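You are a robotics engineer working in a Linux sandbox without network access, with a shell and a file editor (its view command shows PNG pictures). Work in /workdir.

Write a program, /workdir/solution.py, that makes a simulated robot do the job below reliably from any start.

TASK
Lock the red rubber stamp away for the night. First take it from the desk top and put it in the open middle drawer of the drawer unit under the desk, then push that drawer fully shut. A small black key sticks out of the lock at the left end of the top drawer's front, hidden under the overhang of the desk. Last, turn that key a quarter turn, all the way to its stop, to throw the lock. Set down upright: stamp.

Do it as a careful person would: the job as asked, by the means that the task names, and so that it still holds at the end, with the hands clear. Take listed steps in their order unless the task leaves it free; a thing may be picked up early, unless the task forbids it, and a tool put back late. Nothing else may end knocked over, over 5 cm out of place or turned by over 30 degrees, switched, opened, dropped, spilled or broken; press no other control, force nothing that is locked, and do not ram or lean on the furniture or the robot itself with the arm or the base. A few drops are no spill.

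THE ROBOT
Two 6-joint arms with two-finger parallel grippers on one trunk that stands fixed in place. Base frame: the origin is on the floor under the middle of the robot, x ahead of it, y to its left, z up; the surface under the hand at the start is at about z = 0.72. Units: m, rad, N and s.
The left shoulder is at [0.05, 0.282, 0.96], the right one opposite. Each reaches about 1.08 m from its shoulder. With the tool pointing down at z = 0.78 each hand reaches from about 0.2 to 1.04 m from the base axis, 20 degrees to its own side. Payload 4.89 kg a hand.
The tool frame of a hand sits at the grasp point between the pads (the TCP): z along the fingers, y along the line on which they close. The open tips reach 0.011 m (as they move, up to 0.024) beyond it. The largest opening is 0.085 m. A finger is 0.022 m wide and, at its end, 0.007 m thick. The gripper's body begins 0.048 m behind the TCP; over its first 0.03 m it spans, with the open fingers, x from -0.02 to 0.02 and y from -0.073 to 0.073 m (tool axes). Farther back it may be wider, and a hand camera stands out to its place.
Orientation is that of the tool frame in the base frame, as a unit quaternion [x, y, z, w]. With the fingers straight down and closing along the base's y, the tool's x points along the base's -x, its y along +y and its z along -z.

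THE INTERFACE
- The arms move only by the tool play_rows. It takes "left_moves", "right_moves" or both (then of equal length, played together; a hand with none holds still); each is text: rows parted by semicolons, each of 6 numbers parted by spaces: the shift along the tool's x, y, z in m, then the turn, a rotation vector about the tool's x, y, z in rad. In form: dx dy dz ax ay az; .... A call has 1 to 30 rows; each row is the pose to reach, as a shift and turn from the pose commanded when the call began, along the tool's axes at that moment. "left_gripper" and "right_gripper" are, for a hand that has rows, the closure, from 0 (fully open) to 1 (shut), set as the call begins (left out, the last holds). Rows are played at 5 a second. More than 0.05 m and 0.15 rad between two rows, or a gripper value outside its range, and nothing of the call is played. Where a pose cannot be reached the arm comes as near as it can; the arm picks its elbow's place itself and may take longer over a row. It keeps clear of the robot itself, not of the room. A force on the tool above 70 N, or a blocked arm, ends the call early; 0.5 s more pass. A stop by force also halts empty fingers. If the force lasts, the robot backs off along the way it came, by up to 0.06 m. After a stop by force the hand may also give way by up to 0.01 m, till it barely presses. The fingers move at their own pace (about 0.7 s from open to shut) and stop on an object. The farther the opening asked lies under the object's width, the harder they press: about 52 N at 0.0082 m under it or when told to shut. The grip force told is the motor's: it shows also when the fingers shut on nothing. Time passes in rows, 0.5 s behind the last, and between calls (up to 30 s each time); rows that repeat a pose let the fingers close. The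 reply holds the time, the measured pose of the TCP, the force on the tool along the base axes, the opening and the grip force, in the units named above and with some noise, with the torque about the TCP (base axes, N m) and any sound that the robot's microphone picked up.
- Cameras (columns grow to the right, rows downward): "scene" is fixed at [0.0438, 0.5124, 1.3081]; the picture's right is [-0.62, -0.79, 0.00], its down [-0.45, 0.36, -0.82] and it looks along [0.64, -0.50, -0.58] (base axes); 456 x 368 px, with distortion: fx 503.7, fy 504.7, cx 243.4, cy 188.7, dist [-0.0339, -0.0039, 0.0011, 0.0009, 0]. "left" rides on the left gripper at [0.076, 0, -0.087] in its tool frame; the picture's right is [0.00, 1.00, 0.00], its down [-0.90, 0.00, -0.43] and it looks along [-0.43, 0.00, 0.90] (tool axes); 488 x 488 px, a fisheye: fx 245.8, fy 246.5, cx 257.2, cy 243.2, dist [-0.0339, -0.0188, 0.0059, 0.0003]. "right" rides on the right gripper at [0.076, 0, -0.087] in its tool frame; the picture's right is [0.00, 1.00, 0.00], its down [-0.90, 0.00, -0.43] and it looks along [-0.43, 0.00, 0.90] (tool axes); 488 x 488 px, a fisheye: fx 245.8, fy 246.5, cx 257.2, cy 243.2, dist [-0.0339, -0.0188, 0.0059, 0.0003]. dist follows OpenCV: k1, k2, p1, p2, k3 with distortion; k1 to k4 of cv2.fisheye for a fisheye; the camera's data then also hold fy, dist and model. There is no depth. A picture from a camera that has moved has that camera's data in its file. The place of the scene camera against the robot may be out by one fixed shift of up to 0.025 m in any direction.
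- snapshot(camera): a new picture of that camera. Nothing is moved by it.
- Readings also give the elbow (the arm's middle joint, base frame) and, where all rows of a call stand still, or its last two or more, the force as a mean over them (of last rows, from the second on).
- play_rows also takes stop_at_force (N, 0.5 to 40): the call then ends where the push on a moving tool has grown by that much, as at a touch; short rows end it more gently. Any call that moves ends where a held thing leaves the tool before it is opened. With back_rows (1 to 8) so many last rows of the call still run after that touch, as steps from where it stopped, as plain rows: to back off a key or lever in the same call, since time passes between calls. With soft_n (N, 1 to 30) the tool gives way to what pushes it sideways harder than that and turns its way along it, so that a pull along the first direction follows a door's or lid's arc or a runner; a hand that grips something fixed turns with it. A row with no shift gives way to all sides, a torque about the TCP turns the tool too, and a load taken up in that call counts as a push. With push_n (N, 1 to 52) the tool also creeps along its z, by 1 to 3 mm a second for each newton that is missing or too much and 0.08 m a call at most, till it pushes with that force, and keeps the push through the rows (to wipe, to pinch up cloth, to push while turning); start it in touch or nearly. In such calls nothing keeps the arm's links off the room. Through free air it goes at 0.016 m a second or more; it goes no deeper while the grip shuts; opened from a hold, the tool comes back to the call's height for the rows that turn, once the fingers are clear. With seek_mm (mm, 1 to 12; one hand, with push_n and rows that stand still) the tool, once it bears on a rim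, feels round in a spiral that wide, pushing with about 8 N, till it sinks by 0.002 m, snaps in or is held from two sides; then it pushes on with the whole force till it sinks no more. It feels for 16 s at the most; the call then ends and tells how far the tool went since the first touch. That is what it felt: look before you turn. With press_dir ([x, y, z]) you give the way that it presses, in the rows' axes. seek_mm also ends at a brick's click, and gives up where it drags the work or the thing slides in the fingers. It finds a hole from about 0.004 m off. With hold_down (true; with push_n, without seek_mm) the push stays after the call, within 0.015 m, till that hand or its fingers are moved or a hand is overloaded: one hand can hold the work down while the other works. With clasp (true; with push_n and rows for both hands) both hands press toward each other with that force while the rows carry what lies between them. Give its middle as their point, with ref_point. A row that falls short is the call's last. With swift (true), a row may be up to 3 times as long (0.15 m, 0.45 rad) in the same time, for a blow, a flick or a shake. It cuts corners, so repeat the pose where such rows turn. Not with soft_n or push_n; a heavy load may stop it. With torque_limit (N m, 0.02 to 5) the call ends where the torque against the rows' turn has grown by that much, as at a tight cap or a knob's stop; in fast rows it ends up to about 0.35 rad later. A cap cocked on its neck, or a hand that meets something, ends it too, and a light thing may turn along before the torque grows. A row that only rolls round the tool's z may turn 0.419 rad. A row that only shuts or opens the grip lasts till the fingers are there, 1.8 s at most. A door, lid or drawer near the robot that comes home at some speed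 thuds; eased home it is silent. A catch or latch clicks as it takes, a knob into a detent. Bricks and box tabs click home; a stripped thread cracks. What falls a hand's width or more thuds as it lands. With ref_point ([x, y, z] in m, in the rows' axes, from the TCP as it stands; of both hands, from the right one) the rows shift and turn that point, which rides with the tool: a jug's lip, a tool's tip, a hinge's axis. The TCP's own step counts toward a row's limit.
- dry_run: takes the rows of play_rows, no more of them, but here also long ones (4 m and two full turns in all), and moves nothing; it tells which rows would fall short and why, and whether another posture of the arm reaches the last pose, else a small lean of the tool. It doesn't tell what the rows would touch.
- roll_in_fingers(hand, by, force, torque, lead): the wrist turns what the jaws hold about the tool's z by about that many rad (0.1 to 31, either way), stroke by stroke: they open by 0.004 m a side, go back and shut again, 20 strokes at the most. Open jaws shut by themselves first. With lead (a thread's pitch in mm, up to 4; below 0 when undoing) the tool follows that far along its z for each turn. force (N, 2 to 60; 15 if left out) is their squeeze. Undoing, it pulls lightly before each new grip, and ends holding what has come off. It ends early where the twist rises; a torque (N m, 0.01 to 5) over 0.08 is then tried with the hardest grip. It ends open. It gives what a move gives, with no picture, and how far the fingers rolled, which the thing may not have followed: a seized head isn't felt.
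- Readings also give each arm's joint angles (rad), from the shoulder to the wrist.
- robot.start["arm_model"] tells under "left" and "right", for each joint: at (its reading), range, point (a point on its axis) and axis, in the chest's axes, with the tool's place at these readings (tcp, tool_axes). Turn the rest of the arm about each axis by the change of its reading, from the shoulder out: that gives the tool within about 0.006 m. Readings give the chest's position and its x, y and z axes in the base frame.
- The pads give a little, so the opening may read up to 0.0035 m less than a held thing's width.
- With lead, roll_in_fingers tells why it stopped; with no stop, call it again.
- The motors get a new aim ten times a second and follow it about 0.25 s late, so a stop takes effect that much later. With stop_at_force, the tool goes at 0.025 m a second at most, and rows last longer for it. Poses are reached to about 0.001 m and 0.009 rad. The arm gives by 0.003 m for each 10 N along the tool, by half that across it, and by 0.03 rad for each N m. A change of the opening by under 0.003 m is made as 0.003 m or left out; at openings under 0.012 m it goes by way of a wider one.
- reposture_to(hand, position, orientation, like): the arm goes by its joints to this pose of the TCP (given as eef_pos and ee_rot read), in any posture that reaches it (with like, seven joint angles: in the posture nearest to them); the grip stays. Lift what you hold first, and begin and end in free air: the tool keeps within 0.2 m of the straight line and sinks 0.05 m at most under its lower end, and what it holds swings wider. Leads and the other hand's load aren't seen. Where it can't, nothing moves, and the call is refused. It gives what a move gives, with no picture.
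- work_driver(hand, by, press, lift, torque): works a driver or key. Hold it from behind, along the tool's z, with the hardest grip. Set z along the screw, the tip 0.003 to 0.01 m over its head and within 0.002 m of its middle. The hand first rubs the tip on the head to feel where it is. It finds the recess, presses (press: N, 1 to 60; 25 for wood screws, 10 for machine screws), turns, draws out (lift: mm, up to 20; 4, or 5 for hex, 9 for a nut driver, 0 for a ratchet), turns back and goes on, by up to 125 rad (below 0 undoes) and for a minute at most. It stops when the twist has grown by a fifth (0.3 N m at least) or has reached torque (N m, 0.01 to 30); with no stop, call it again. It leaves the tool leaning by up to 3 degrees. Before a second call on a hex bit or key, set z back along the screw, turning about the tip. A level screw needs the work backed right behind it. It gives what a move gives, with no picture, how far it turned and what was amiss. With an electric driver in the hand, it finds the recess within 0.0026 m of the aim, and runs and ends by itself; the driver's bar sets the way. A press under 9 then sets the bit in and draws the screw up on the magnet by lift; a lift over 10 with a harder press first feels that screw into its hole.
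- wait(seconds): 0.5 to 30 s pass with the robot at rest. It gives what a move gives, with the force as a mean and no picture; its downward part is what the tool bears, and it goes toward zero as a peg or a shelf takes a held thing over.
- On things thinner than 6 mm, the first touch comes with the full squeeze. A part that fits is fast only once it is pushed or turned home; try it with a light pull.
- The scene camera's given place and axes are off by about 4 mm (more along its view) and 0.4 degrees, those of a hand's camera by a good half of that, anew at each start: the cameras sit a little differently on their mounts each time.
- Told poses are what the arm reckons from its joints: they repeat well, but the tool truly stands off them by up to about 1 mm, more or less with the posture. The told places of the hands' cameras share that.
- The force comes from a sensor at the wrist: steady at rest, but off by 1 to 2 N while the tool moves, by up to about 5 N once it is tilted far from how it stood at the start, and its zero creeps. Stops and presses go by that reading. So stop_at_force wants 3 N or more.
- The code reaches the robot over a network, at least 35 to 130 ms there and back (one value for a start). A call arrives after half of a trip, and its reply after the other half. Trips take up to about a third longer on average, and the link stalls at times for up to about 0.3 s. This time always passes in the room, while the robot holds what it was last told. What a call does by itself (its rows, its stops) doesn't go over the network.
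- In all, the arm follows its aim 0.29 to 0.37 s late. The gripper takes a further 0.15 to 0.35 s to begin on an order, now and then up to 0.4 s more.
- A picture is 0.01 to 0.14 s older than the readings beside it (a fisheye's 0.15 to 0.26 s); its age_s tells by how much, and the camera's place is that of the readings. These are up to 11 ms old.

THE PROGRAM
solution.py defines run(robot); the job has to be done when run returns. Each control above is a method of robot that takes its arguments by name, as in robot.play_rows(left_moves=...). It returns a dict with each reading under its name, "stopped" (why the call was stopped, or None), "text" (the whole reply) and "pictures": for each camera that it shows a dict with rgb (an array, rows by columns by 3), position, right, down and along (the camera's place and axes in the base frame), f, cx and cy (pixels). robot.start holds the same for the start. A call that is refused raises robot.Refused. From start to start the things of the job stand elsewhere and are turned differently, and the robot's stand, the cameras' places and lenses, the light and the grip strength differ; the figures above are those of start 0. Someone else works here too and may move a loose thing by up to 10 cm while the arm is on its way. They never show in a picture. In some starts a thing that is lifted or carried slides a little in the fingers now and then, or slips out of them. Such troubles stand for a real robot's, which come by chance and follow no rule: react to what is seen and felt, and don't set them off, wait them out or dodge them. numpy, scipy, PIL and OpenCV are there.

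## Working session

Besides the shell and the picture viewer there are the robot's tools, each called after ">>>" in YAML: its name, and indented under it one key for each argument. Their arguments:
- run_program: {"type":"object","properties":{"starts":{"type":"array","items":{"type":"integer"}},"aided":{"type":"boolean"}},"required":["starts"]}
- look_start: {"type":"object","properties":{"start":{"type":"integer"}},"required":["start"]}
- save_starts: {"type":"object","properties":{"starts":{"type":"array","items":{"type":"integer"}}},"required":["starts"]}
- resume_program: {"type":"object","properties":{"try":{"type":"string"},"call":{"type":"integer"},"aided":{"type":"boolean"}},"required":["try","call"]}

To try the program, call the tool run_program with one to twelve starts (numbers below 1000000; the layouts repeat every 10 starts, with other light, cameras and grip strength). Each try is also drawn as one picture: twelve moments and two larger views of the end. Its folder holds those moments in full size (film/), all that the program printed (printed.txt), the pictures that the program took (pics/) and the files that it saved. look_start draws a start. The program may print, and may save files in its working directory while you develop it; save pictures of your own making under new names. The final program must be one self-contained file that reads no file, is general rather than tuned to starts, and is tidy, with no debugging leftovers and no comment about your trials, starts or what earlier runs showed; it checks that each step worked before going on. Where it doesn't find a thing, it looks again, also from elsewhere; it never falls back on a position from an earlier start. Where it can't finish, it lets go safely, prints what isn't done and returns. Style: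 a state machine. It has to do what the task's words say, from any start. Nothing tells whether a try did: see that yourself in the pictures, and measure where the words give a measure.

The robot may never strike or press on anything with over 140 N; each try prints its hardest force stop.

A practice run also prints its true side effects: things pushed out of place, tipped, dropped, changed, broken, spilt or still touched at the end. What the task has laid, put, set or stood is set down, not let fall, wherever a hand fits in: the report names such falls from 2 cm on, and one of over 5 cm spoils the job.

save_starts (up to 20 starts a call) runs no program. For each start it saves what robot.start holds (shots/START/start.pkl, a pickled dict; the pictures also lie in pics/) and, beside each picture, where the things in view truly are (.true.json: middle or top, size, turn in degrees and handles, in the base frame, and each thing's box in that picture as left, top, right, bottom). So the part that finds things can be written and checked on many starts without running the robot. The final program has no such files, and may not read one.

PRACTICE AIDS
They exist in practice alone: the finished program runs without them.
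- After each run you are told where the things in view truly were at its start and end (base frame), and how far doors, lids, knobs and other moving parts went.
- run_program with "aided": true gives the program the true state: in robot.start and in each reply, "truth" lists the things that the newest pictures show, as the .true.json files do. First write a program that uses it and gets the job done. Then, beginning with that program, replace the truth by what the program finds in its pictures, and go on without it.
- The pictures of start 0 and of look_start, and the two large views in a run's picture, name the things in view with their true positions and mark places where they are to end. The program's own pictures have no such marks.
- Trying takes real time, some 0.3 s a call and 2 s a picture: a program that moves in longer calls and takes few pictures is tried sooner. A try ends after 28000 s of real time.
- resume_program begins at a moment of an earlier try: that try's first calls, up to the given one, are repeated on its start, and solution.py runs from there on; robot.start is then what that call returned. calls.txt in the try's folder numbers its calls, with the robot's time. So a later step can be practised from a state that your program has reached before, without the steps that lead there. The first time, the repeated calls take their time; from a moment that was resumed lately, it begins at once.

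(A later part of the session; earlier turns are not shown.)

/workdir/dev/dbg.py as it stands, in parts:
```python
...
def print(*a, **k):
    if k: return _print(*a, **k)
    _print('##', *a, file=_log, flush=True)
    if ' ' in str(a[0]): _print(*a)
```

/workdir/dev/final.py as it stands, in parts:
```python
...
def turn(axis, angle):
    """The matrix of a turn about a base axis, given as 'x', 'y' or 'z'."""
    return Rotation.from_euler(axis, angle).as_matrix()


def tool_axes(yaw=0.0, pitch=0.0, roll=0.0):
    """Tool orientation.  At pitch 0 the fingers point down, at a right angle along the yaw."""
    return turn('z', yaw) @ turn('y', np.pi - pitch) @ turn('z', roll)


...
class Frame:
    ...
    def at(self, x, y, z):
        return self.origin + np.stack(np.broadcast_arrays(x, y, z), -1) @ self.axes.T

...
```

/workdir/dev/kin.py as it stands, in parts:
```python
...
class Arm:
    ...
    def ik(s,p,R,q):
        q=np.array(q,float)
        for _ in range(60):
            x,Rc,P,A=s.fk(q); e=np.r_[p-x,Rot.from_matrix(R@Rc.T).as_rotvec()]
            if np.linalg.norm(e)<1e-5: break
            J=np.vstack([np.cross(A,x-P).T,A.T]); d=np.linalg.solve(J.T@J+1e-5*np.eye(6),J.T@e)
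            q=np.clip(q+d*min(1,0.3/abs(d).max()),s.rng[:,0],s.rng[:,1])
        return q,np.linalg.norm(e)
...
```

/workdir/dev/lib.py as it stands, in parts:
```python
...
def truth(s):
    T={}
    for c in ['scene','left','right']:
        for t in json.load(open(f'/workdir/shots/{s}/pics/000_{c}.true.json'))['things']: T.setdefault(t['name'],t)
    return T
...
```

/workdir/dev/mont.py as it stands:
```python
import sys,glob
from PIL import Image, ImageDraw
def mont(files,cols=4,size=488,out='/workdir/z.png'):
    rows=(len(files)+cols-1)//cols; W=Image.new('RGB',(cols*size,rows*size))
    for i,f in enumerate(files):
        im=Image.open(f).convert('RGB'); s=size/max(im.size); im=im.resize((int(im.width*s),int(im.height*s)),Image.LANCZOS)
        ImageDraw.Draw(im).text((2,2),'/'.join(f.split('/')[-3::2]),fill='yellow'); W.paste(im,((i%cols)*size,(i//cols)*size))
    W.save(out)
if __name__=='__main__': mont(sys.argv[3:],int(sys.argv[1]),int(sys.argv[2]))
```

>>> run_program:
  starts: [0,1,2,3,6,8]
  aided: true

```text
start 0: the program ran to its end; ended at 50 s after 32 calls; force stops 0; side effects: stamp paid tipped; stamp paid was dropped, not set down; picture: runs/012_start0/film.png
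truly, at the start (base frame, m): paid stamp middle [0.796, 0.066, 0.753], turned -45.0 degrees; inside of the pedestal middle drawer top [0.678, -0.1, 0.367], turned -90.0 degrees; pedestal middle drawer middle [0.658, -0.1, 0.397], slid to 0.34 (shut 0.0, open 0.36); pedestal key middle [0.788, 0.063, 0.517], turned to 0.0 degrees (shut 0.0, open 90.0); inkjet printer power key middle [0.993, -0.262, 0.949], slid to -0.0 (shut 0.0, open 0.002); printer head cleaning key middle [0.989, -0.392, 0.936], slid to -0.0 (shut 0.0, open 0.002); inkjet printer copy key middle [0.998, -0.392, 0.966], slid to -0.0 (shut 0.0, open 0.002); printer paper cassette middle [1.066, -0.232, 0.786], slid to 0.0 (shut 0.0, open 0.3); black tank cap middle [1.049, 0.082, 0.853], turned -90.0 degrees; card game box middle [1.032, 0.232, 0.733], turned -81.0 degrees; memo sheet middle [1.025, 0.224, 0.72], its own corners [[0.963, 0.293, 0.72], [0.978, 0.143, 0.72], [1.088, 0.155, 0.721], [1.072, 0.304, 0.72]], 100% lying open; black ink tank middle [1.049, 0.082, 0.809], turned -90.0 degrees; desk telephone speaker key middle [1.052, 0.409, 0.757], slid to -0.0 (shut 0.0, open 0.002); frilled cloth trim middle [1.026, 0.437, 0.732]; yellow ink tank middle [1.093, 0.082, 0.809], turned -90.0 degrees; desk telephone hash key middle [1.048, 0.436, 0.755], slid to -0.0 (shut 0.0, open 0.002)
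truly, at the end (base frame, m): paid stamp middle [0.717, -0.186, 0.383], turned -7.0 degrees; inside of the pedestal middle drawer top [0.678, -0.1, 0.367], turned -90.0 degrees; pedestal middle drawer middle [0.658, -0.1, 0.397], slid to 0.34 (shut 0.0, open 0.36); pedestal key middle [0.788, 0.063, 0.517], turned to 0.0 degrees (shut 0.0, open 90.0); tape roll middle [0.578, -0.12, 0.376], turned -90.0 degrees; well done stamp middle [0.688, 0.0, 0.401], turned -90.0 degrees; tape roll middle [0.666, -0.207, 0.376], turned -90.0 degrees; tape roll middle [0.758, -0.119, 0.376], turned -90.0 degrees; desk fan vanes middle [0.236, -0.704, 0.825], turned to 0.0 degrees (shut 0.0, open 180.0)
truly, parts that move: pedestal middle drawer slides from 0 (shut) to 360 (open) mm: 340 at the start, 340 to 340 on the way, 340 at the end; pedestal key turns from 0 (shut) to 90 (open) degrees: 0 at the start, 0 to 0 on the way, 0 at the end; inkjet printer power key slides from 0 (shut) to 2 (open) mm: -0 at the start, -0 to -0 on the way, -0 at the end; printer head cleaning key slides from 0 (shut) to 2 (open) mm: -0 at the start, -0 to -0 on the way, -0 at the end; inkjet printer copy key slides from 0 (shut) to 2 (open) mm: -0 at the start, -0 to -0 on the way, -0 at the end; printer paper cassette slides from 0 (shut) to 300 (open) mm: 0 at the start, 0 to 0 on the way, 0 at the end; desk telephone speaker key slides from 0 (shut) to 2 (open) mm: -0 at the start, -0 to -0 on the way, -0 at the end; desk telephone hash key slides from 0 (shut) to 2 (open) mm: -0 at the start, -0 to -0 on the way, -0 at the end
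INJECT tilt_in
Giving up: the stamp has fallen where the hand does not fit.  Not done: stand the stamp in the drawer; shut the drawer; turn the key.

start 1: the program ran to its end; ended at 46 s after 30 calls; force stops 0; side effects: none; picture: runs/012_start1/film.png
truly, at the start (base frame, m): paid stamp middle [0.876, 0.275, 0.753], turned -73.0 degrees; inside of the pedestal middle drawer top [0.678, -0.1, 0.367], turned -90.0 degrees; pedestal middle drawer middle [0.658, -0.1, 0.397], slid to 0.34 (shut 0.0, open 0.36); pedestal key middle [0.788, 0.063, 0.517], turned to 0.0 degrees (shut 0.0, open 90.0); inkjet printer power key middle [0.993, -0.262, 0.949], slid to -0.0 (shut 0.0, open 0.002); printer head cleaning key middle [0.989, -0.392, 0.936], slid to -0.0 (shut 0.0, open 0.002); inkjet printer copy key middle [0.998, -0.392, 0.966], slid to -0.0 (shut 0.0, open 0.002)
truly, at the end (base frame, m): paid stamp middle [0.781, 0.019, 0.753], turned -132.0 degrees; inside of the pedestal middle drawer top [0.678, -0.1, 0.367], turned -90.0 degrees; pedestal middle drawer middle [0.658, -0.1, 0.397], slid to 0.34 (shut 0.0, open 0.36); pedestal key middle [0.788, 0.063, 0.517], turned to 0.0 degrees (shut 0.0, open 90.0); black ink tank middle [1.049, 0.082, 0.809], turned -90.0 degrees; black tank cap middle [1.049, 0.082, 0.853], turned -90.0 degrees; yellow ink tank middle [1.093, 0.082, 0.809], turned -90.0 degrees; yellow tank cap middle [1.093, 0.082, 0.853], turned -90.0 degrees; memo sheet middle [1.025, 0.224, 0.72], its own corners [[0.963, 0.293, 0.72], [0.978, 0.143, 0.72], [1.088, 0.155, 0.721], [1.072, 0.304, 0.72]], 100% lying open; ink tank block middle [1.115, 0.082, 0.801], turned -90.0 degrees; card game box middle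 [1.032, 0.232, 0.733], turned -81.0 degrees; cyan ink tank middle [1.137, 0.082, 0.809], turned -90.0 degrees; cyan tank cap middle [1.137, 0.082, 0.853], turned -90.0 degrees; printer paper cassette middle [1.066, -0.232, 0.786], slid to 0.0 (shut 0.0, open 0.3); pedestal top drawer middle [1.008, -0.1, 0.504], slid to 0.0 (shut 0.0, open 0.36); magenta ink tank middle [1.181, 0.082, 0.809], turned -90.0 degrees
truly, parts that move: pedestal middle drawer slides from 0 (shut) to 360 (open) mm: 340 at the start, 340 to 340 on the way, 340 at the end; pedestal key turns from 0 (shut) to 90 (open) degrees: 0 at the start, 0 to 0 on the way, 0 at the end; inkjet printer power key slides from 0 (shut) to 2 (open) mm: -0 at the start, -0 to -0 on the way, -0 at the end; printer head cleaning key slides from 0 (shut) to 2 (open) mm: -0 at the start, -0 to -0 on the way, -0 at the end; inkjet printer copy key slides from 0 (shut) to 2 (open) mm: -0 at the start, -0 to -0 on the way, -0 at the end; desk fan vanes turns from 0 (shut) to 180 (open) degrees: 0 at the start, 0 to 0 on the way, 0 at the end; desk telephone speaker key slides from 0 (shut) to 2 (open) mm: -0 at the start, -0 to -0 on the way, -0 at the end; desk telephone hash key slides from 0 (shut) to 2 (open) mm: -0 at the start, -0 to -0 on the way, -0 at the end
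INJECT topple
Giving up: the hand cannot reach its place.  Not done: stand the stamp in the drawer; shut the drawer; turn the key.

start 2: the program ran to its end; ended at 48 s after 35 calls; force stops 0; side effects: stamp paid tipped; stamp paid was dropped, not set down; picture: runs/012_start2/film.png
truly, at the start (base frame, m): paid stamp middle [0.723, 0.263, 0.753], turned -68.0 degrees; inside of the pedestal middle drawer top [0.678, -0.15, 0.367], turned -90.0 degrees; pedestal middle drawer middle [0.658, -0.15, 0.397], slid to 0.34 (shut 0.0, open 0.36); pedestal key middle [0.788, 0.013, 0.517], turned to 0.0 degrees (shut 0.0, open 90.0); inkjet printer power key middle [0.993, -0.312, 0.949], slid to -0.0 (shut 0.0, open 0.002); printer paper cassette middle [1.066, -0.282, 0.786], slid to 0.0 (shut 0.0, open 0.3)
truly, at the end (base frame, m): paid stamp middle [0.536, -0.081, 0.384], turned -56.0 degrees; inside of the pedestal middle drawer top [0.678, -0.15, 0.367], turned -90.0 degrees; pedestal middle drawer middle [0.658, -0.15, 0.397], slid to 0.34 (shut 0.0, open 0.36); pedestal key middle [0.788, 0.013, 0.517], turned to 0.0 degrees (shut 0.0, open 90.0); inkjet printer power key middle [0.993, -0.312, 0.949], slid to -0.0 (shut 0.0, open 0.002); black ink tank middle [1.049, 0.032, 0.809], turned -90.0 degrees; printer paper cassette middle [1.066, -0.282, 0.786], slid to 0.0 (shut 0.0, open 0.3); trip notice middle [1.16, -0.125, 1.039], its own corners [[1.074, -0.285, 1.04], [1.282, -0.26, 1.038], [1.246, 0.035, 1.035], [1.038, 0.009, 1.037]], 100% lying open; ink tank block middle [1.115, 0.032, 0.801], turned -90.0 degrees; teal cover sheet middle [1.165, -0.145, 1.038], its own corners [[1.071, 0.015, 1.036], [1.04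, -0.283, 1.039], [1.259, -0.306, 1.04], [1.29, -0.008, 1.039]], 100% lying open; scanner lid middle [1.192, -0.205, 1.008], turned to -0.0 degrees (shut 0.0, open 60.0); memo sheet middle [1.025, 0.174, 0.72], its own corners [[0.963, 0.243, 0.72], [0.978, 0.093, 0.72], [1.088, 0.105, 0.721], [1.072, 0.254, 0.72]], 100% lying open; card game box middle [1.032, 0.182, 0.733], turned -81.0 degrees
truly, parts that move: pedestal middle drawer slides from 0 (shut) to 360 (open) mm: 340 at the start, 340 to 340 on the way, 340 at the end; pedestal key turns from 0 (shut) to 90 (open) degrees: 0 at the start, 0 to 0 on the way, 0 at the end; inkjet printer power key slides from 0 (shut) to 2 (open) mm: -0 at the start, -0 to -0 on the way, -0 at the end; printer paper cassette slides from 0 (shut) to 300 (open) mm: 0 at the start, 0 to 0 on the way, 0 at the end; desk telephone speaker key slides from 0 (shut) to 2 (open) mm: -0 at the start, -0 to -0 on the way, -0 at the end; desk telephone hash key slides from 0 (shut) to 2 (open) mm: -0 at the start, -0 to -0 on the way, -0 at the end; desk telephone zero key slides from 0 (shut) to 2 (open) mm: -0 at the start, -0 to -0 on the way, -0 at the end; desk telephone nine key slides from 0 (shut) to 2 (open) mm: -0 at the start, -0 to -0 on the way, -0 at the end
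INJECT edge
Giving up: the hand cannot reach its place.  Not done: stand the stamp in the drawer; shut the drawer; turn the key.

start 3: the program ran to its end; ended at 64 s after 42 calls; force stops 0; side effects: stamp paid tipped; stamp paid was dropped, not set down; picture: runs/012_start3/film.png
truly, at the start (base frame, m): paid stamp middle [0.781, 0.066, 0.753], turned 152.0 degrees; inside of the pedestal middle drawer top [0.628, -0.1, 0.367], turned -90.0 degrees; pedestal middle drawer middle [0.608, -0.1, 0.397], slid to 0.34 (shut 0.0, open 0.36); pedestal key middle [0.738, 0.063, 0.517], turned to 0.0 degrees (shut 0.0, open 90.0); inkjet printer power key middle [0.943, -0.262, 0.949], slid to -0.0 (shut 0.0, open 0.002); printer head cleaning key middle [0.939, -0.392, 0.936], slid to -0.0 (shut 0.0, open 0.002); inkjet printer copy key middle [0.948, -0.392, 0.966], slid to -0.0 (shut 0.0, open 0.002); frilled cloth trim middle [0.976, 0.437, 0.732]; desk telephone speaker key middle [1.002, 0.409, 0.757], slid to -0.0 (shut 0.0, open 0.002); desk telephone hash key middle [0.998, 0.436, 0.755], slid to -0.0 (shut 0.0, open 0.002); card game box middle [0.982, 0.232, 0.733], turned -81.0 degrees; desk telephone zero key middle [0.998, 0.456, 0.755], slid to -0.0 (shut 0.0, open 0.002); memo sheet middle [0.975, 0.224, 0.72], its own corners [[0.913, 0.293, 0.72], [0.928, 0.143, 0.72], [1.038, 0.155, 0.721], [1.022, 0.304, 0.72]], 100% lying open; desk telephone star key middle [0.998, 0.476, 0.755], slid to -0.0 (shut 0.0, open 0.002); desk telephone nine key middle [1.015, 0.436, 0.762], slid to -0.0 (shut 0.0, open 0.002); computer mouse middle [0.885, 0.617, 0.739], turned -28.0 degrees
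truly, at the end (base frame, m): paid stamp middle [0.495, -0.075, 0.383], turned 134.0 degrees; inside of the pedestal middle drawer top [0.628, -0.1, 0.367], turned -90.0 degrees; pedestal middle drawer middle [0.608, -0.1, 0.397], slid to 0.34 (shut 0.0, open 0.36); pedestal key middle [0.738, 0.063, 0.517], turned to 0.0 degrees (shut 0.0, open 90.0); tape roll middle [0.528, -0.121, 0.376], turned -91.0 degrees; well done stamp middle [0.638, 0.0, 0.401], turned -90.0 degrees; tape roll middle [0.618, -0.205, 0.376], turned -90.0 degrees; tape roll middle [0.708, -0.12, 0.376], turned -90.0 degrees; printer head cleaning key middle [0.939, -0.392, 0.936], slid to -0.0 (shut 0.0, open 0.002)
truly, parts that move: pedestal middle drawer slides from 0 (shut) to 360 (open) mm: 340 at the start, 340 to 340 on the way, 340 at the end; pedestal key turns from 0 (shut) to 90 (open) degrees: 0 at the start, 0 to 0 on the way, 0 at the end; inkjet printer power key slides from 0 (shut) to 2 (open) mm: -0 at the start, -0 to -0 on the way, -0 at the end; printer head cleaning key slides from 0 (shut) to 2 (open) mm: -0 at the start, -0 to -0 on the way, -0 at the end; inkjet printer copy key slides from 0 (shut) to 2 (open) mm: -0 at the start, -0 to -0 on the way, -0 at the end; desk telephone speaker key slides from 0 (shut) to 2 (open) mm: -0 at the start, -0 to -0 on the way, -0 at the end; desk telephone hash key slides from 0 (shut) to 2 (open) mm: -0 at the start, -0 to -0 on the way, -0 at the end; desk telephone zero key slides from 0 (shut) to 2 (open) mm: -0 at the start, -0 to -0 on the way, -0 at the end
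INJECT high
Giving up: the stamp has fallen where the hand does not fit.  Not done: stand the stamp in the drawer; shut the drawer; turn the key.

start 6: the program ran to its end; ended at 70 s after 47 calls; force stops 0; side effects: none; picture: runs/012_start6/film.png
truly, at the start (base frame, m): paid stamp middle [0.629, -0.01, 0.753], turned -163.0 degrees; inside of the pedestal middle drawer top [0.578, -0.1, 0.367], turned -90.0 degrees; pedestal middle drawer middle [0.558, -0.1, 0.397], slid to 0.34 (shut 0.0, open 0.36); pedestal key middle [0.688, 0.063, 0.517], turned to 0.0 degrees (shut 0.0, open 90.0); printer head cleaning key middle [0.889, -0.392, 0.936], slid to -0.0 (shut 0.0, open 0.002); inkjet printer power key middle [0.893, -0.262, 0.949], slid to -0.0 (shut 0.0, open 0.002); inkjet printer copy key middle [0.898, -0.392, 0.966], slid to -0.0 (shut 0.0, open 0.002); card game box middle [0.932, 0.232, 0.733], turned -81.0 degrees; memo sheet middle [0.925, 0.224, 0.72], its own corners [[0.863, 0.293, 0.72], [0.878, 0.143, 0.72], [0.988, 0.155, 0.721], [0.972, 0.304, 0.72]], 100% lying open; black ink tank middle [0.949, 0.082, 0.809], turned -90.0 degrees; desk telephone speaker key middle [0.952, 0.409, 0.757], slid to -0.0 (shut 0.0, open 0.002); yellow ink tank middle [0.993, 0.082, 0.809], turned -90.0 degrees; frilled cloth trim middle [0.926, 0.437, 0.732]; desk telephone hash key middle [0.948, 0.436, 0.755], slid to -0.0 (shut 0.0, open 0.002); printer paper cassette middle [0.966, -0.232, 0.786], slid to 0.0 (shut 0.0, open 0.3); desk telephone nine key middle [0.965, 0.436, 0.762], slid to -0.0 (shut 0.0, open 0.002)
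truly, at the end (base frame, m): paid stamp middle [0.454, -0.031, 0.401], turned -160.0 degrees; inside of the pedestal middle drawer top [0.578, -0.1, 0.367], turned -90.0 degrees; pedestal middle drawer middle [0.558, -0.1, 0.397], slid to 0.34 (shut 0.0, open 0.36); pedestal key middle [0.688, 0.063, 0.517], turned to 0.0 degrees (shut 0.0, open 90.0); tape roll middle [0.478, -0.12, 0.376], turned -90.0 degrees; well done stamp middle [0.588, 0.0, 0.401], turned -90.0 degrees; tape roll middle [0.568, -0.205, 0.376], turned -90.0 degrees; tape roll middle [0.658, -0.12, 0.376], turned -90.0 degrees; inkjet printer power key middle [0.893, -0.262, 0.949], slid to -0.0 (shut 0.0, open 0.002)
truly, parts that move: pedestal middle drawer slides from 0 (shut) to 360 (open) mm: 340 at the start, 340 to 340 on the way, 340 at the end; pedestal key turns from 0 (shut) to 90 (open) degrees: 0 at the start, 0 to 0 on the way, 0 at the end; printer head cleaning key slides from 0 (shut) to 2 (open) mm: -0 at the start, -0 to -0 on the way, -0 at the end; inkjet printer power key slides from 0 (shut) to 2 (open) mm: -0 at the start, -0 to -0 on the way, -0 at the end; inkjet printer copy key slides from 0 (shut) to 2 (open) mm: -0 at the start, -0 to -0 on the way, -0 at the end; desk telephone speaker key slides from 0 (shut) to 2 (open) mm: -0 at the start, -0 to -0 on the way, -0 at the end; desk telephone hash key slides from 0 (shut) to 2 (open) mm: -0 at the start, -0 to -0 on the way, -0 at the end; printer paper cassette slides from 0 (shut) to 300 (open) mm: 0 at the start, 0 to 0 on the way, 0 at the end
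INJECT topple2
The stamp is locked away.

start 8: the program ran to its end; ended at 49 s after 30 calls; force stops 0; side effects: stamp paid tipped; stamp paid was dropped, not set down; paid stamp was let fall 13 cm into its place; picture: runs/012_start8/film.png
truly, at the start (base frame, m): paid stamp middle [0.63, -0.139, 0.753], turned 41.0 degrees; inside of the pedestal middle drawer top [0.578, -0.2, 0.367], turned -90.0 degrees; pedestal middle drawer middle [0.558, -0.2, 0.397], slid to 0.34 (shut 0.0, open 0.36); pedestal key middle [0.688, -0.037, 0.517], turned to 0.0 degrees (shut 0.0, open 90.0); inkjet printer power key middle [0.893, -0.362, 0.949], slid to -0.0 (shut 0.0, open 0.002); printer head cleaning key middle [0.889, -0.492, 0.936], slid to -0.0 (shut 0.0, open 0.002); inkjet printer copy key middle [0.898, -0.492, 0.966], slid to -0.0 (shut 0.0, open 0.002); black tank cap middle [0.949, -0.018, 0.853], turned -90.0 degrees; black ink tank middle [0.949, -0.018, 0.809], turned -90.0 degrees; card game box middle [0.932, 0.132, 0.733], turned -81.0 degrees; memo sheet middle [0.925, 0.124, 0.72], its own corners [[0.862, 0.193, 0.72], [0.878, 0.044, 0.72], [0.988, 0.055, 0.721], [0.972, 0.204, 0.72]], 100% lying open; yellow tank cap middle [0.993, -0.018, 0.853], turned -90.0 degrees
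truly, at the end (base frame, m): paid stamp middle [0.425, -0.25, 0.384], turned -154.0 degrees; inside of the pedestal middle drawer top [0.578, -0.2, 0.367], turned -90.0 degrees; pedestal middle drawer middle [0.558, -0.2, 0.397], slid to 0.34 (shut 0.0, open 0.36); pedestal key middle [0.688, -0.037, 0.517], turned to 0.0 degrees (shut 0.0, open 90.0); tape roll middle [0.478, -0.22, 0.376], turned -90.0 degrees; well done stamp middle [0.588, -0.1, 0.401], turned -90.0 degrees; tape roll middle [0.568, -0.305, 0.376], turned -90.0 degrees; tape roll middle [0.658, -0.22, 0.376], turned -90.0 degrees; inkjet printer power key middle [0.893, -0.362, 0.949], slid to -0.0 (shut 0.0, open 0.002); printer head cleaning key middle [0.889, -0.492, 0.936], slid to -0.0 (shut 0.0, open 0.002); inkjet printer copy key middle [0.898, -0.492, 0.966], slid to -0.0 (shut 0.0, open 0.002)
truly, parts that move: pedestal middle drawer slides from 0 (shut) to 360 (open) mm: 340 at the start, 340 to 340 on the way, 340 at the end; pedestal key turns from 0 (shut) to 90 (open) degrees: 0 at the start, 0 to 0 on the way, 0 at the end; inkjet printer power key slides from 0 (shut) to 2 (open) mm: -0 at the start, -0 to -0 on the way, -0 at the end; printer head cleaning key slides from 0 (shut) to 2 (open) mm: -0 at the start, -0 to -0 on the way, -0 at the end; inkjet printer copy key slides from 0 (shut) to 2 (open) mm: -0 at the start, -0 to -0 on the way, -0 at the end; printer paper cassette slides from 0 (shut) to 300 (open) mm: 0 at the start, 0 to 0 on the way, 0 at the end; pedestal top drawer slides from 0 (shut) to 360 (open) mm: 0 at the start, 0 to 0 on the way, 0 at the end
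INJECT tilt_in
Giving up: the stamp has fallen where the hand does not fit.  Not done: stand the stamp in the drawer; shut the drawer; turn the key.
```

```bash
cd /workdir && for s in 0 1 2 3 8; do echo "== $s"; sed -n '/INJECT/,$p' runs/012_start$s/log.txt | grep -v find_desk | sed -e 's/T \[[^]]*\]//' | cut -c1-190 | tail -14; tail -3 runs/012_start$s/calls.txt | cut -c1-300; done; python3 dev/mont.py 4 440 $(for s in 0 2 3 8; do ls runs/012_start$s/pics/*left.png | tail -1; done)
```

```text
== 0
  36.2 l [ 0.5616 -0.0473  0.5569] [-22.3  29.2  72.1] F [0.8 0.1 0.6]  w 0.0516 0.1 thud  [([0.717, -0.186, 0.383], -7.0, 94), 0.34, 0.0]
  39.5 l [ 0.5618 -0.0466  0.5573] [-0.2 -0.1 -0.2] F [0.3 0.1 0.2]  w 0.0516 0.0   [([0.717, -0.186, 0.383], -7.0, 96), 0.34, 0.0]
  41.0 l [ 0.5617 -0.0466  0.5572] [-0.2 -0.1 -0.1] F [ 0.1 -0.1  0.3]  w 0.0516 0.1   [([0.717, -0.186, 0.383], -7.0, 96), 0.34, 0.0]
## start_over
  42.5 l [ 0.5617 -0.0466  0.5572] [-0.2 -0.1 -0.1] F [0.  0.  0.2]  w 0.0516 0.1   [([0.717, -0.186, 0.383], -7.0, 96), 0.34, 0.0]
    find_stamp None
## hover
## search_stamp
  43.9 l [ 0.5624 -0.097   0.5769] [ 0.1  0.3 -0.1] F [0.1 0.6 0.2]  w 0.0516 0.1   [([0.717, -0.186, 0.383], -7.0, 96), 0.34, 0.0]
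    find_stamp (array([ 0.7183, -0.1479,  0.393 ]), ('LYING', array([ 0.7089, -0.2021,  0.395 ]), -100), -100, 0.53)
## hover
## Giving up: the stamp has fallen where the hand does not fit.  Not done: stand the stamp in the drawer; shut the drawer; turn the key.
  45.8 l [ 0.5625 -0.0969  0.5769] [ 0.1  0.3 -0.1] F [-0.4  0.4  0. ]  w 0.0516 0.0   [([0.717, -0.186, 0.383], -7.0, 96), 0.34, 0.0]
  49.7 l [ 0.5626 -0.0972  0.6466] [ 0.2  0.2 -0.1] F [-0.3 -0.1  0. ]  w 0.0516 0.0   [([0.717, -0.186, 0.383], -7.0, 96), 0.34, 0.0]
30 44.0 s snapshot
31 45.8 s play_rows
32 49.7 s play_rows
== 1
## INJECT topple
  37.3 l [0.791  0.0078 0.8195] [-0.2  0.2 46.7] F [-0.2 -0.5  0.4]  w 0.0276 55.3   [([0.789, 0.009, 0.796], -121.0, 0), 0.34, 0.0]
  38.9 l [0.7896 0.0087 0.8064] [-7.9 18.3 46.3] F [ 0.1 -0.5  0.2]  w 0.0276 55.4   [([0.782, 0.015, 0.785], -122.0, 19), 0.34, 0.0]
## Giving up: the hand cannot reach its place.  Not done: stand the stamp in the drawer; shut the drawer; turn the key.
  42.6 l [0.7901 0.0085 0.7806] [-7.9 18.3 46.3] F [ 0.4 -0.4  1.3]  w 0.0276 56.0  ): the force on the tool changed by as much as  [([0.783, 0.015, 0.759], -122.0, 19), 0.34, 0.0]
  44.5 l [0.7901 0.0085 0.7806] [-7.9 18.3 46.3] F [ 0.3 -0.4  0.5]  w 0.0511 0.1   [([0.781, 0.019, 0.753], -132.0, 0), 0.34, 0.0]
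  46.1 l [0.7917 0.0059 0.7941] [-7.9 18.  46.3] F [ 0.  -0.5  0.3]  w 0.0511 0.0   [([0.781, 0.019, 0.753], -132.0, 0), 0.34, 0.0]
28 42.6 s play_rows
29 44.5 s play_rows
30 46.1 s play_rows
== 2
  35.9 l [ 0.59   -0.0652  0.7972] [0. 0. 0.] F [ 0.1 -0.1 -0.5]  w 0.0276 55.5   [([0.588, -0.065, 0.774], -68.0, 0), 0.34, 0.0]
  37.7 l [ 0.59   -0.0652  0.7971] [0. 0. 0.] F [ 0.  -0.1 -0.1]  w 0.0513 0.1 thud  [([0.536, -0.081, 0.384], -56.0, 90), 0.34, 0.0]
## start_over
  39.2 l [ 0.59   -0.0652  0.7971] [0. 0. 0.] F [-0.3 -0.2  0.2]  w 0.0513 0.0   [([0.536, -0.081, 0.384], -56.0, 90), 0.34, 0.0]
  40.8 l [ 0.59   -0.0652  0.8701] [0. 0. 0.] F [-0.7  0.3  0. ]  w 0.0513 0.1   [([0.536, -0.081, 0.384], -56.0, 90), 0.34, 0.0]
    find_stamp None
## hover
## search_stamp
  43.0 l [0.7793 0.0543 0.9297] [0.  0.1 0. ] F [-0.8  0.  -0.2]  w 0.0513 0.0   [([0.536, -0.081, 0.384], -56.0, 90), 0.34, 0.0]
    find_stamp None
  44.9 l [ 0.7774 -0.1236  0.9296] [ 0.1 -0.5 -0. ] F [-0.9 -0.1  0.4]  w 0.0513 0.1   [([0.536, -0.081, 0.384], -56.0, 90), 0.34, 0.0]
## Giving up: the hand cannot reach its place.  Not done: stand the stamp in the drawer; shut the drawer; turn the key.
  46.4 l [ 0.7782 -0.1236  0.9298] [ 0.1 -0.5 -0. ] F [-1.  -0.1 -0.1]  w 0.0513 0.1   [([0.536, -0.081, 0.384], -56.0, 90), 0.34, 0.0]
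  47.8 l [ 0.7758 -0.1224  0.943 ] [ 0.2 -0.6 -0. ] F [-0.8  0.3 -0.5]  w 0.0513 0.0   [([0.536, -0.081, 0.384], -56.0, 90), 0.34, 0.0]
33 44.9 s play_rows
34 46.4 s play_rows
35 47.8 s play_rows
== 3
    find_stamp None
  46.0 l [0.8075 0.0019 0.9311] [ 0.2 -0.1 -0.1] F [-0.4  0.9 -0.5]  w 0.0515 0.0   [([0.495, -0.075, 0.383], 134.0, 96), 0.34, 0.0]
    find_stamp None
  49.1 l [0.8026 0.2205 0.9305] [ 0.1 -0.2 -0.6] F [0.1 0.8 0.3]  w 0.0515 0.1   [([0.495, -0.075, 0.383], 134.0, 96), 0.34, 0.0]
    find_stamp None
  50.4 l [0.8026 0.2205 0.9305] [ 0.1 -0.2 -0.6] F [0.  0.5 0.2]  w 0.0515 0.0   [([0.495, -0.075, 0.383], 134.0, 96), 0.34, 0.0]
  53.7 l [ 0.4662 -0.1001  0.929 ] [-0.3  0.1 -0.3] F [1.2 1.  0.1]  w 0.0515 0.0   [([0.495, -0.075, 0.383], 134.0, 96), 0.34, 0.0]
  56.5 l [ 0.4657 -0.1007  0.577 ] [-0.2  0.  -0.3] F [-0.2  1.   0.2]  w 0.0515 0.0   [([0.495, -0.075, 0.383], 134.0, 96), 0.34, 0.0]
  57.8 l [ 0.506  -0.1001  0.577 ] [ 0.3 -0.3  0.3] F [-0.1  0.8 -0.1]  w 0.0515 0.1   [([0.495, -0.075, 0.383], 134.0, 96), 0.34, 0.0]
    find_stamp (array([ 0.5218, -0.0509,  0.3832]), ('LYING', array([ 0.4817, -0.0885,  0.395 ]), -137), -47, 0.59)
## hover
## Giving up: the stamp has fallen where the hand does not fit.  Not done: stand the stamp in the drawer; shut the drawer; turn the key.
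  59.7 l [ 0.5059 -0.1002  0.577 ] [ 0.3 -0.3  0.3] F [-0.2  0.8  0.2]  w 0.0515 0.0   [([0.495, -0.075, 0.383], 134.0, 96), 0.34, 0.0]
  63.7 l [ 0.5064 -0.0997  0.6469] [ 0.3 -0.3  0.3] F [ 0.4  0.4 -0.4]  w 0.0515 0.2   [([0.495, -0.075, 0.383], 134.0, 96), 0.34, 0.0]
40 57.9 s snapshot
41 59.7 s play_rows
42 63.7 s play_rows
== 8
## INJECT tilt_in
  28.1 l [ 0.4552 -0.1156  0.7973] [-0.   0.  -0.2] F [ 1.  -0.4 -0.7]  w 0.0276 45.9   [([0.454, -0.116, 0.774], 41.0, 0), 0.34, 0.0]
  30.6 l [ 0.4602 -0.1473  0.5563] [-0.   0.  -0.2] F [ 0.2 -0.7  0.2]  w 0.0272 45.7   [([0.459, -0.149, 0.534], 41.0, 4), 0.34, 0.0]
  34.0 l [ 0.4602 -0.1466  0.5574] [-22.3  29.3  72.4] F [-2.   1.7  0.1]  w 0.0272 46.0   [([0.455, -0.134, 0.54], -27.0, 34), 0.34, 0.0]
  36.0 l [ 0.4602 -0.1466  0.5574] [-22.3  29.3  72.4] F [-2.   1.9  0.4]  w 0.0512 0.2 thud  [([0.425, -0.25, 0.384], -154.0, 90), 0.34, 0.0]
  39.4 l [ 0.4603 -0.1475  0.5573] [ 0.2  0.1 -0.6] F [ 0.6 -0.2  0.1]  w 0.0512 0.1   [([0.425, -0.25, 0.384], -154.0, 90), 0.34, 0.0]
  41.0 l [ 0.4602 -0.1475  0.5573] [ 0.2  0.1 -0.5] F [0.2 0.  0.3]  w 0.0512 0.2   [([0.425, -0.25, 0.384], -154.0, 90), 0.34, 0.0]
## start_over
  42.6 l [ 0.4602 -0.1475  0.5573] [ 0.2  0.1 -0.5] F [ 0.6 -0.1  0.4]  w 0.0512 0.0   [([0.425, -0.25, 0.384], -154.0, 90), 0.34, 0.0]
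    find_stamp (array([ 0.4401, -0.2796,  0.3832]), ('LYING', array([ 0.4163, -0.23  ,  0.395 ]), 116), -154, 0.88)
## hover
## Giving up: the stamp has fallen where the hand does not fit.  Not done: stand the stamp in the drawer; shut the drawer; turn the key.
  44.7 l [ 0.4602 -0.1474  0.5573] [ 0.2  0.1 -0.5] F [ 0.6 -0.1  0.3]  w 0.0512 0.0   [([0.425, -0.25, 0.384], -154.0, 90), 0.34, 0.0]
  48.5 l [ 0.4603 -0.1469  0.6265] [ 0.2  0.1 -0.5] F [-0.2 -0.4 -0.2]  w 0.0516 0.1   [([0.425, -0.25, 0.384], -154.0, 90), 0.34, 0.0]
28 42.8 s snapshot
29 44.7 s play_rows
30 48.5 s play_rows
```

View /workdir/z.png

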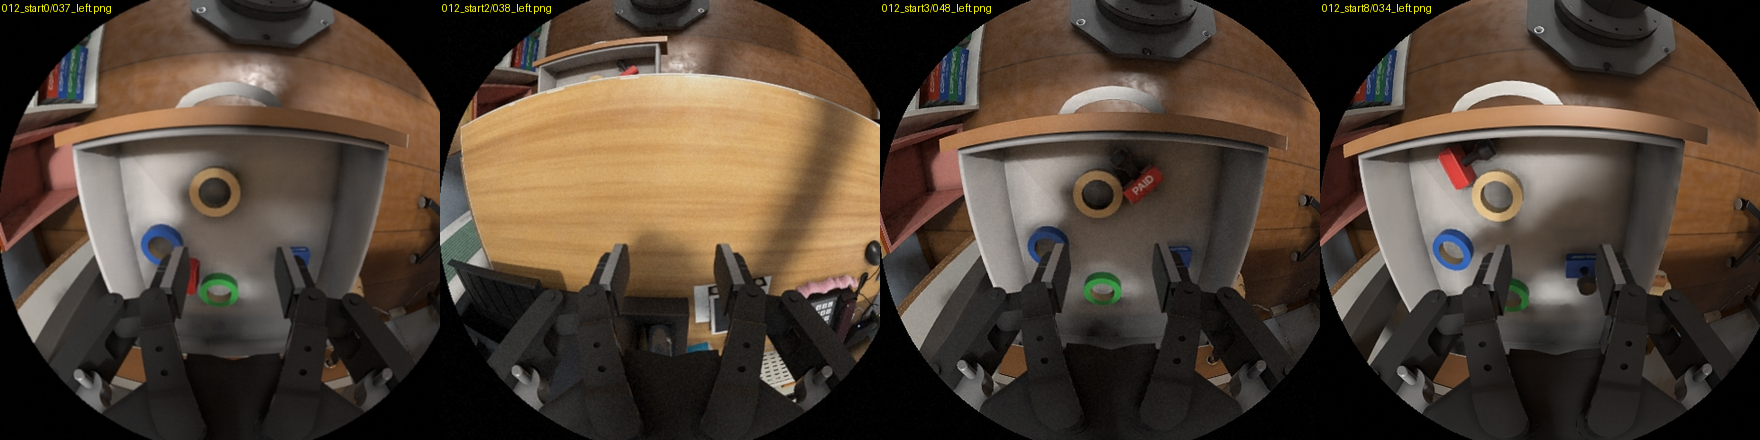

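```bash
cd /workdir/dev && cat > t14.py <<'E'
from kin import *
from lib import truth
import final as F
def reach(z,lean,ang=0):
    q=L.at.copy(); d=np.array([np.cos(ang),np.sin(ang),0]); A=F.turn('z',ang)@F.turn('y',-np.radians(lean))@F.turn('z',-ang)@F.tool_axes()
    for r in np.arange(.6,1.1,.005):
        q,e=L.ik(np.array([.05,.282,z])+r*d,A,q)
        if e>1e-3: return round(r-.005,3)
for z in (.93,.87,.82,.797,.777,.748,.52,.42,.395): print(z,[reach(z,l,-.3) for l in (0,10,20,30)],[reach(z,l,0) for l in (0,)])
for s in range(10):
    T=truth(s); c=T['paid stamp']['centre'] if 'paid stamp' in T else None
    print(s,c,c and round(np.hypot(c[0]-.05,c[1]-.282),3))
E
python3 t14.py; cd ..; for d in runs/0{06,07,09,11}_start*; do python3 - $d <<'E'
import re,sys,numpy as np
try: t=open(sys.argv[1]+'/log.txt').read()
except: sys.exit()
t=t[:t.find('## pick_up')] if '## pick_up' in t else ''
P=[np.array([float(v) for v in m.split(',')]) for m in re.findall(r'\(\[([^\]]*)\], [-0-9.]+, [0-9.]+\)',t)]
if P and np.linalg.norm(P[-1]-P[0])>.004: print(sys.argv[1],P[0],P[-1],(P[-1]-P[0]).round(3),np.hypot(P[-1][0]-.05,P[-1][1]-.282).round(3))
E
done
```

```text
0.93 [np.float64(0.855), np.float64(0.9), np.float64(0.945), np.float64(0.98)] [np.float64(0.895)]
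0.87 [np.float64(0.87), np.float64(0.915), np.float64(0.955), np.float64(0.99)] [np.float64(0.91)]
0.82 [np.float64(0.875), np.float64(0.92), np.float64(0.96), np.float64(0.99)] [np.float64(0.915)]
0.797 [np.float64(0.88), np.float64(0.92), np.float64(0.96), np.float64(0.99)] [np.float64(0.92)]
0.777 [np.float64(0.88), np.float64(0.925), np.float64(0.96), np.float64(0.99)] [np.float64(0.92)]
0.748 [np.float64(0.885), np.float64(0.925), np.float64(0.96), np.float64(0.99)] [np.float64(0.925)]
0.52 [np.float64(0.86), np.float64(0.895), np.float64(0.92), np.float64(0.94)] [np.float64(0.9)]
0.42 [np.float64(0.825), np.float64(0.86), np.float64(0.88), np.float64(0.89)] [np.float64(0.87)]
0.395 [np.float64(0.815), np.float64(0.845), np.float64(0.865), np.float64(0.875)] [np.float64(0.855)]
0 [0.796, 0.066, 0.753] 0.777
1 [0.876, 0.275, 0.753] 0.826
2 [0.723, 0.263, 0.753] 0.673
3 [0.781, 0.066, 0.753] 0.762
4 [0.756, 0.123, 0.753] 0.724
5 [0.638, 0.173, 0.753] 0.598
6 [0.629, -0.01, 0.753] 0.648
7 [0.754, -0.02, 0.753] 0.766
8 [0.63, -0.139, 0.753] 0.717
9 [0.617, 0.118, 0.753] 0.59
runs/009_start9 [0.617 0.118 0.753] [0.645 0.176 0.753] [0.028 0.058 0.   ] 0.604
runs/011_start20 [0.796 0.066 0.753] [0.764 0.005 0.753] [-0.032 -0.061  0.   ] 0.766
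runs/011_start22 [0.723 0.263 0.753] [0.754 0.312 0.753] [0.031 0.049 0.   ] 0.705
runs/011_start26 [ 0.629 -0.01   0.753] [ 0.716 -0.014  0.753] [ 0.087 -0.004  0.   ] 0.729
```

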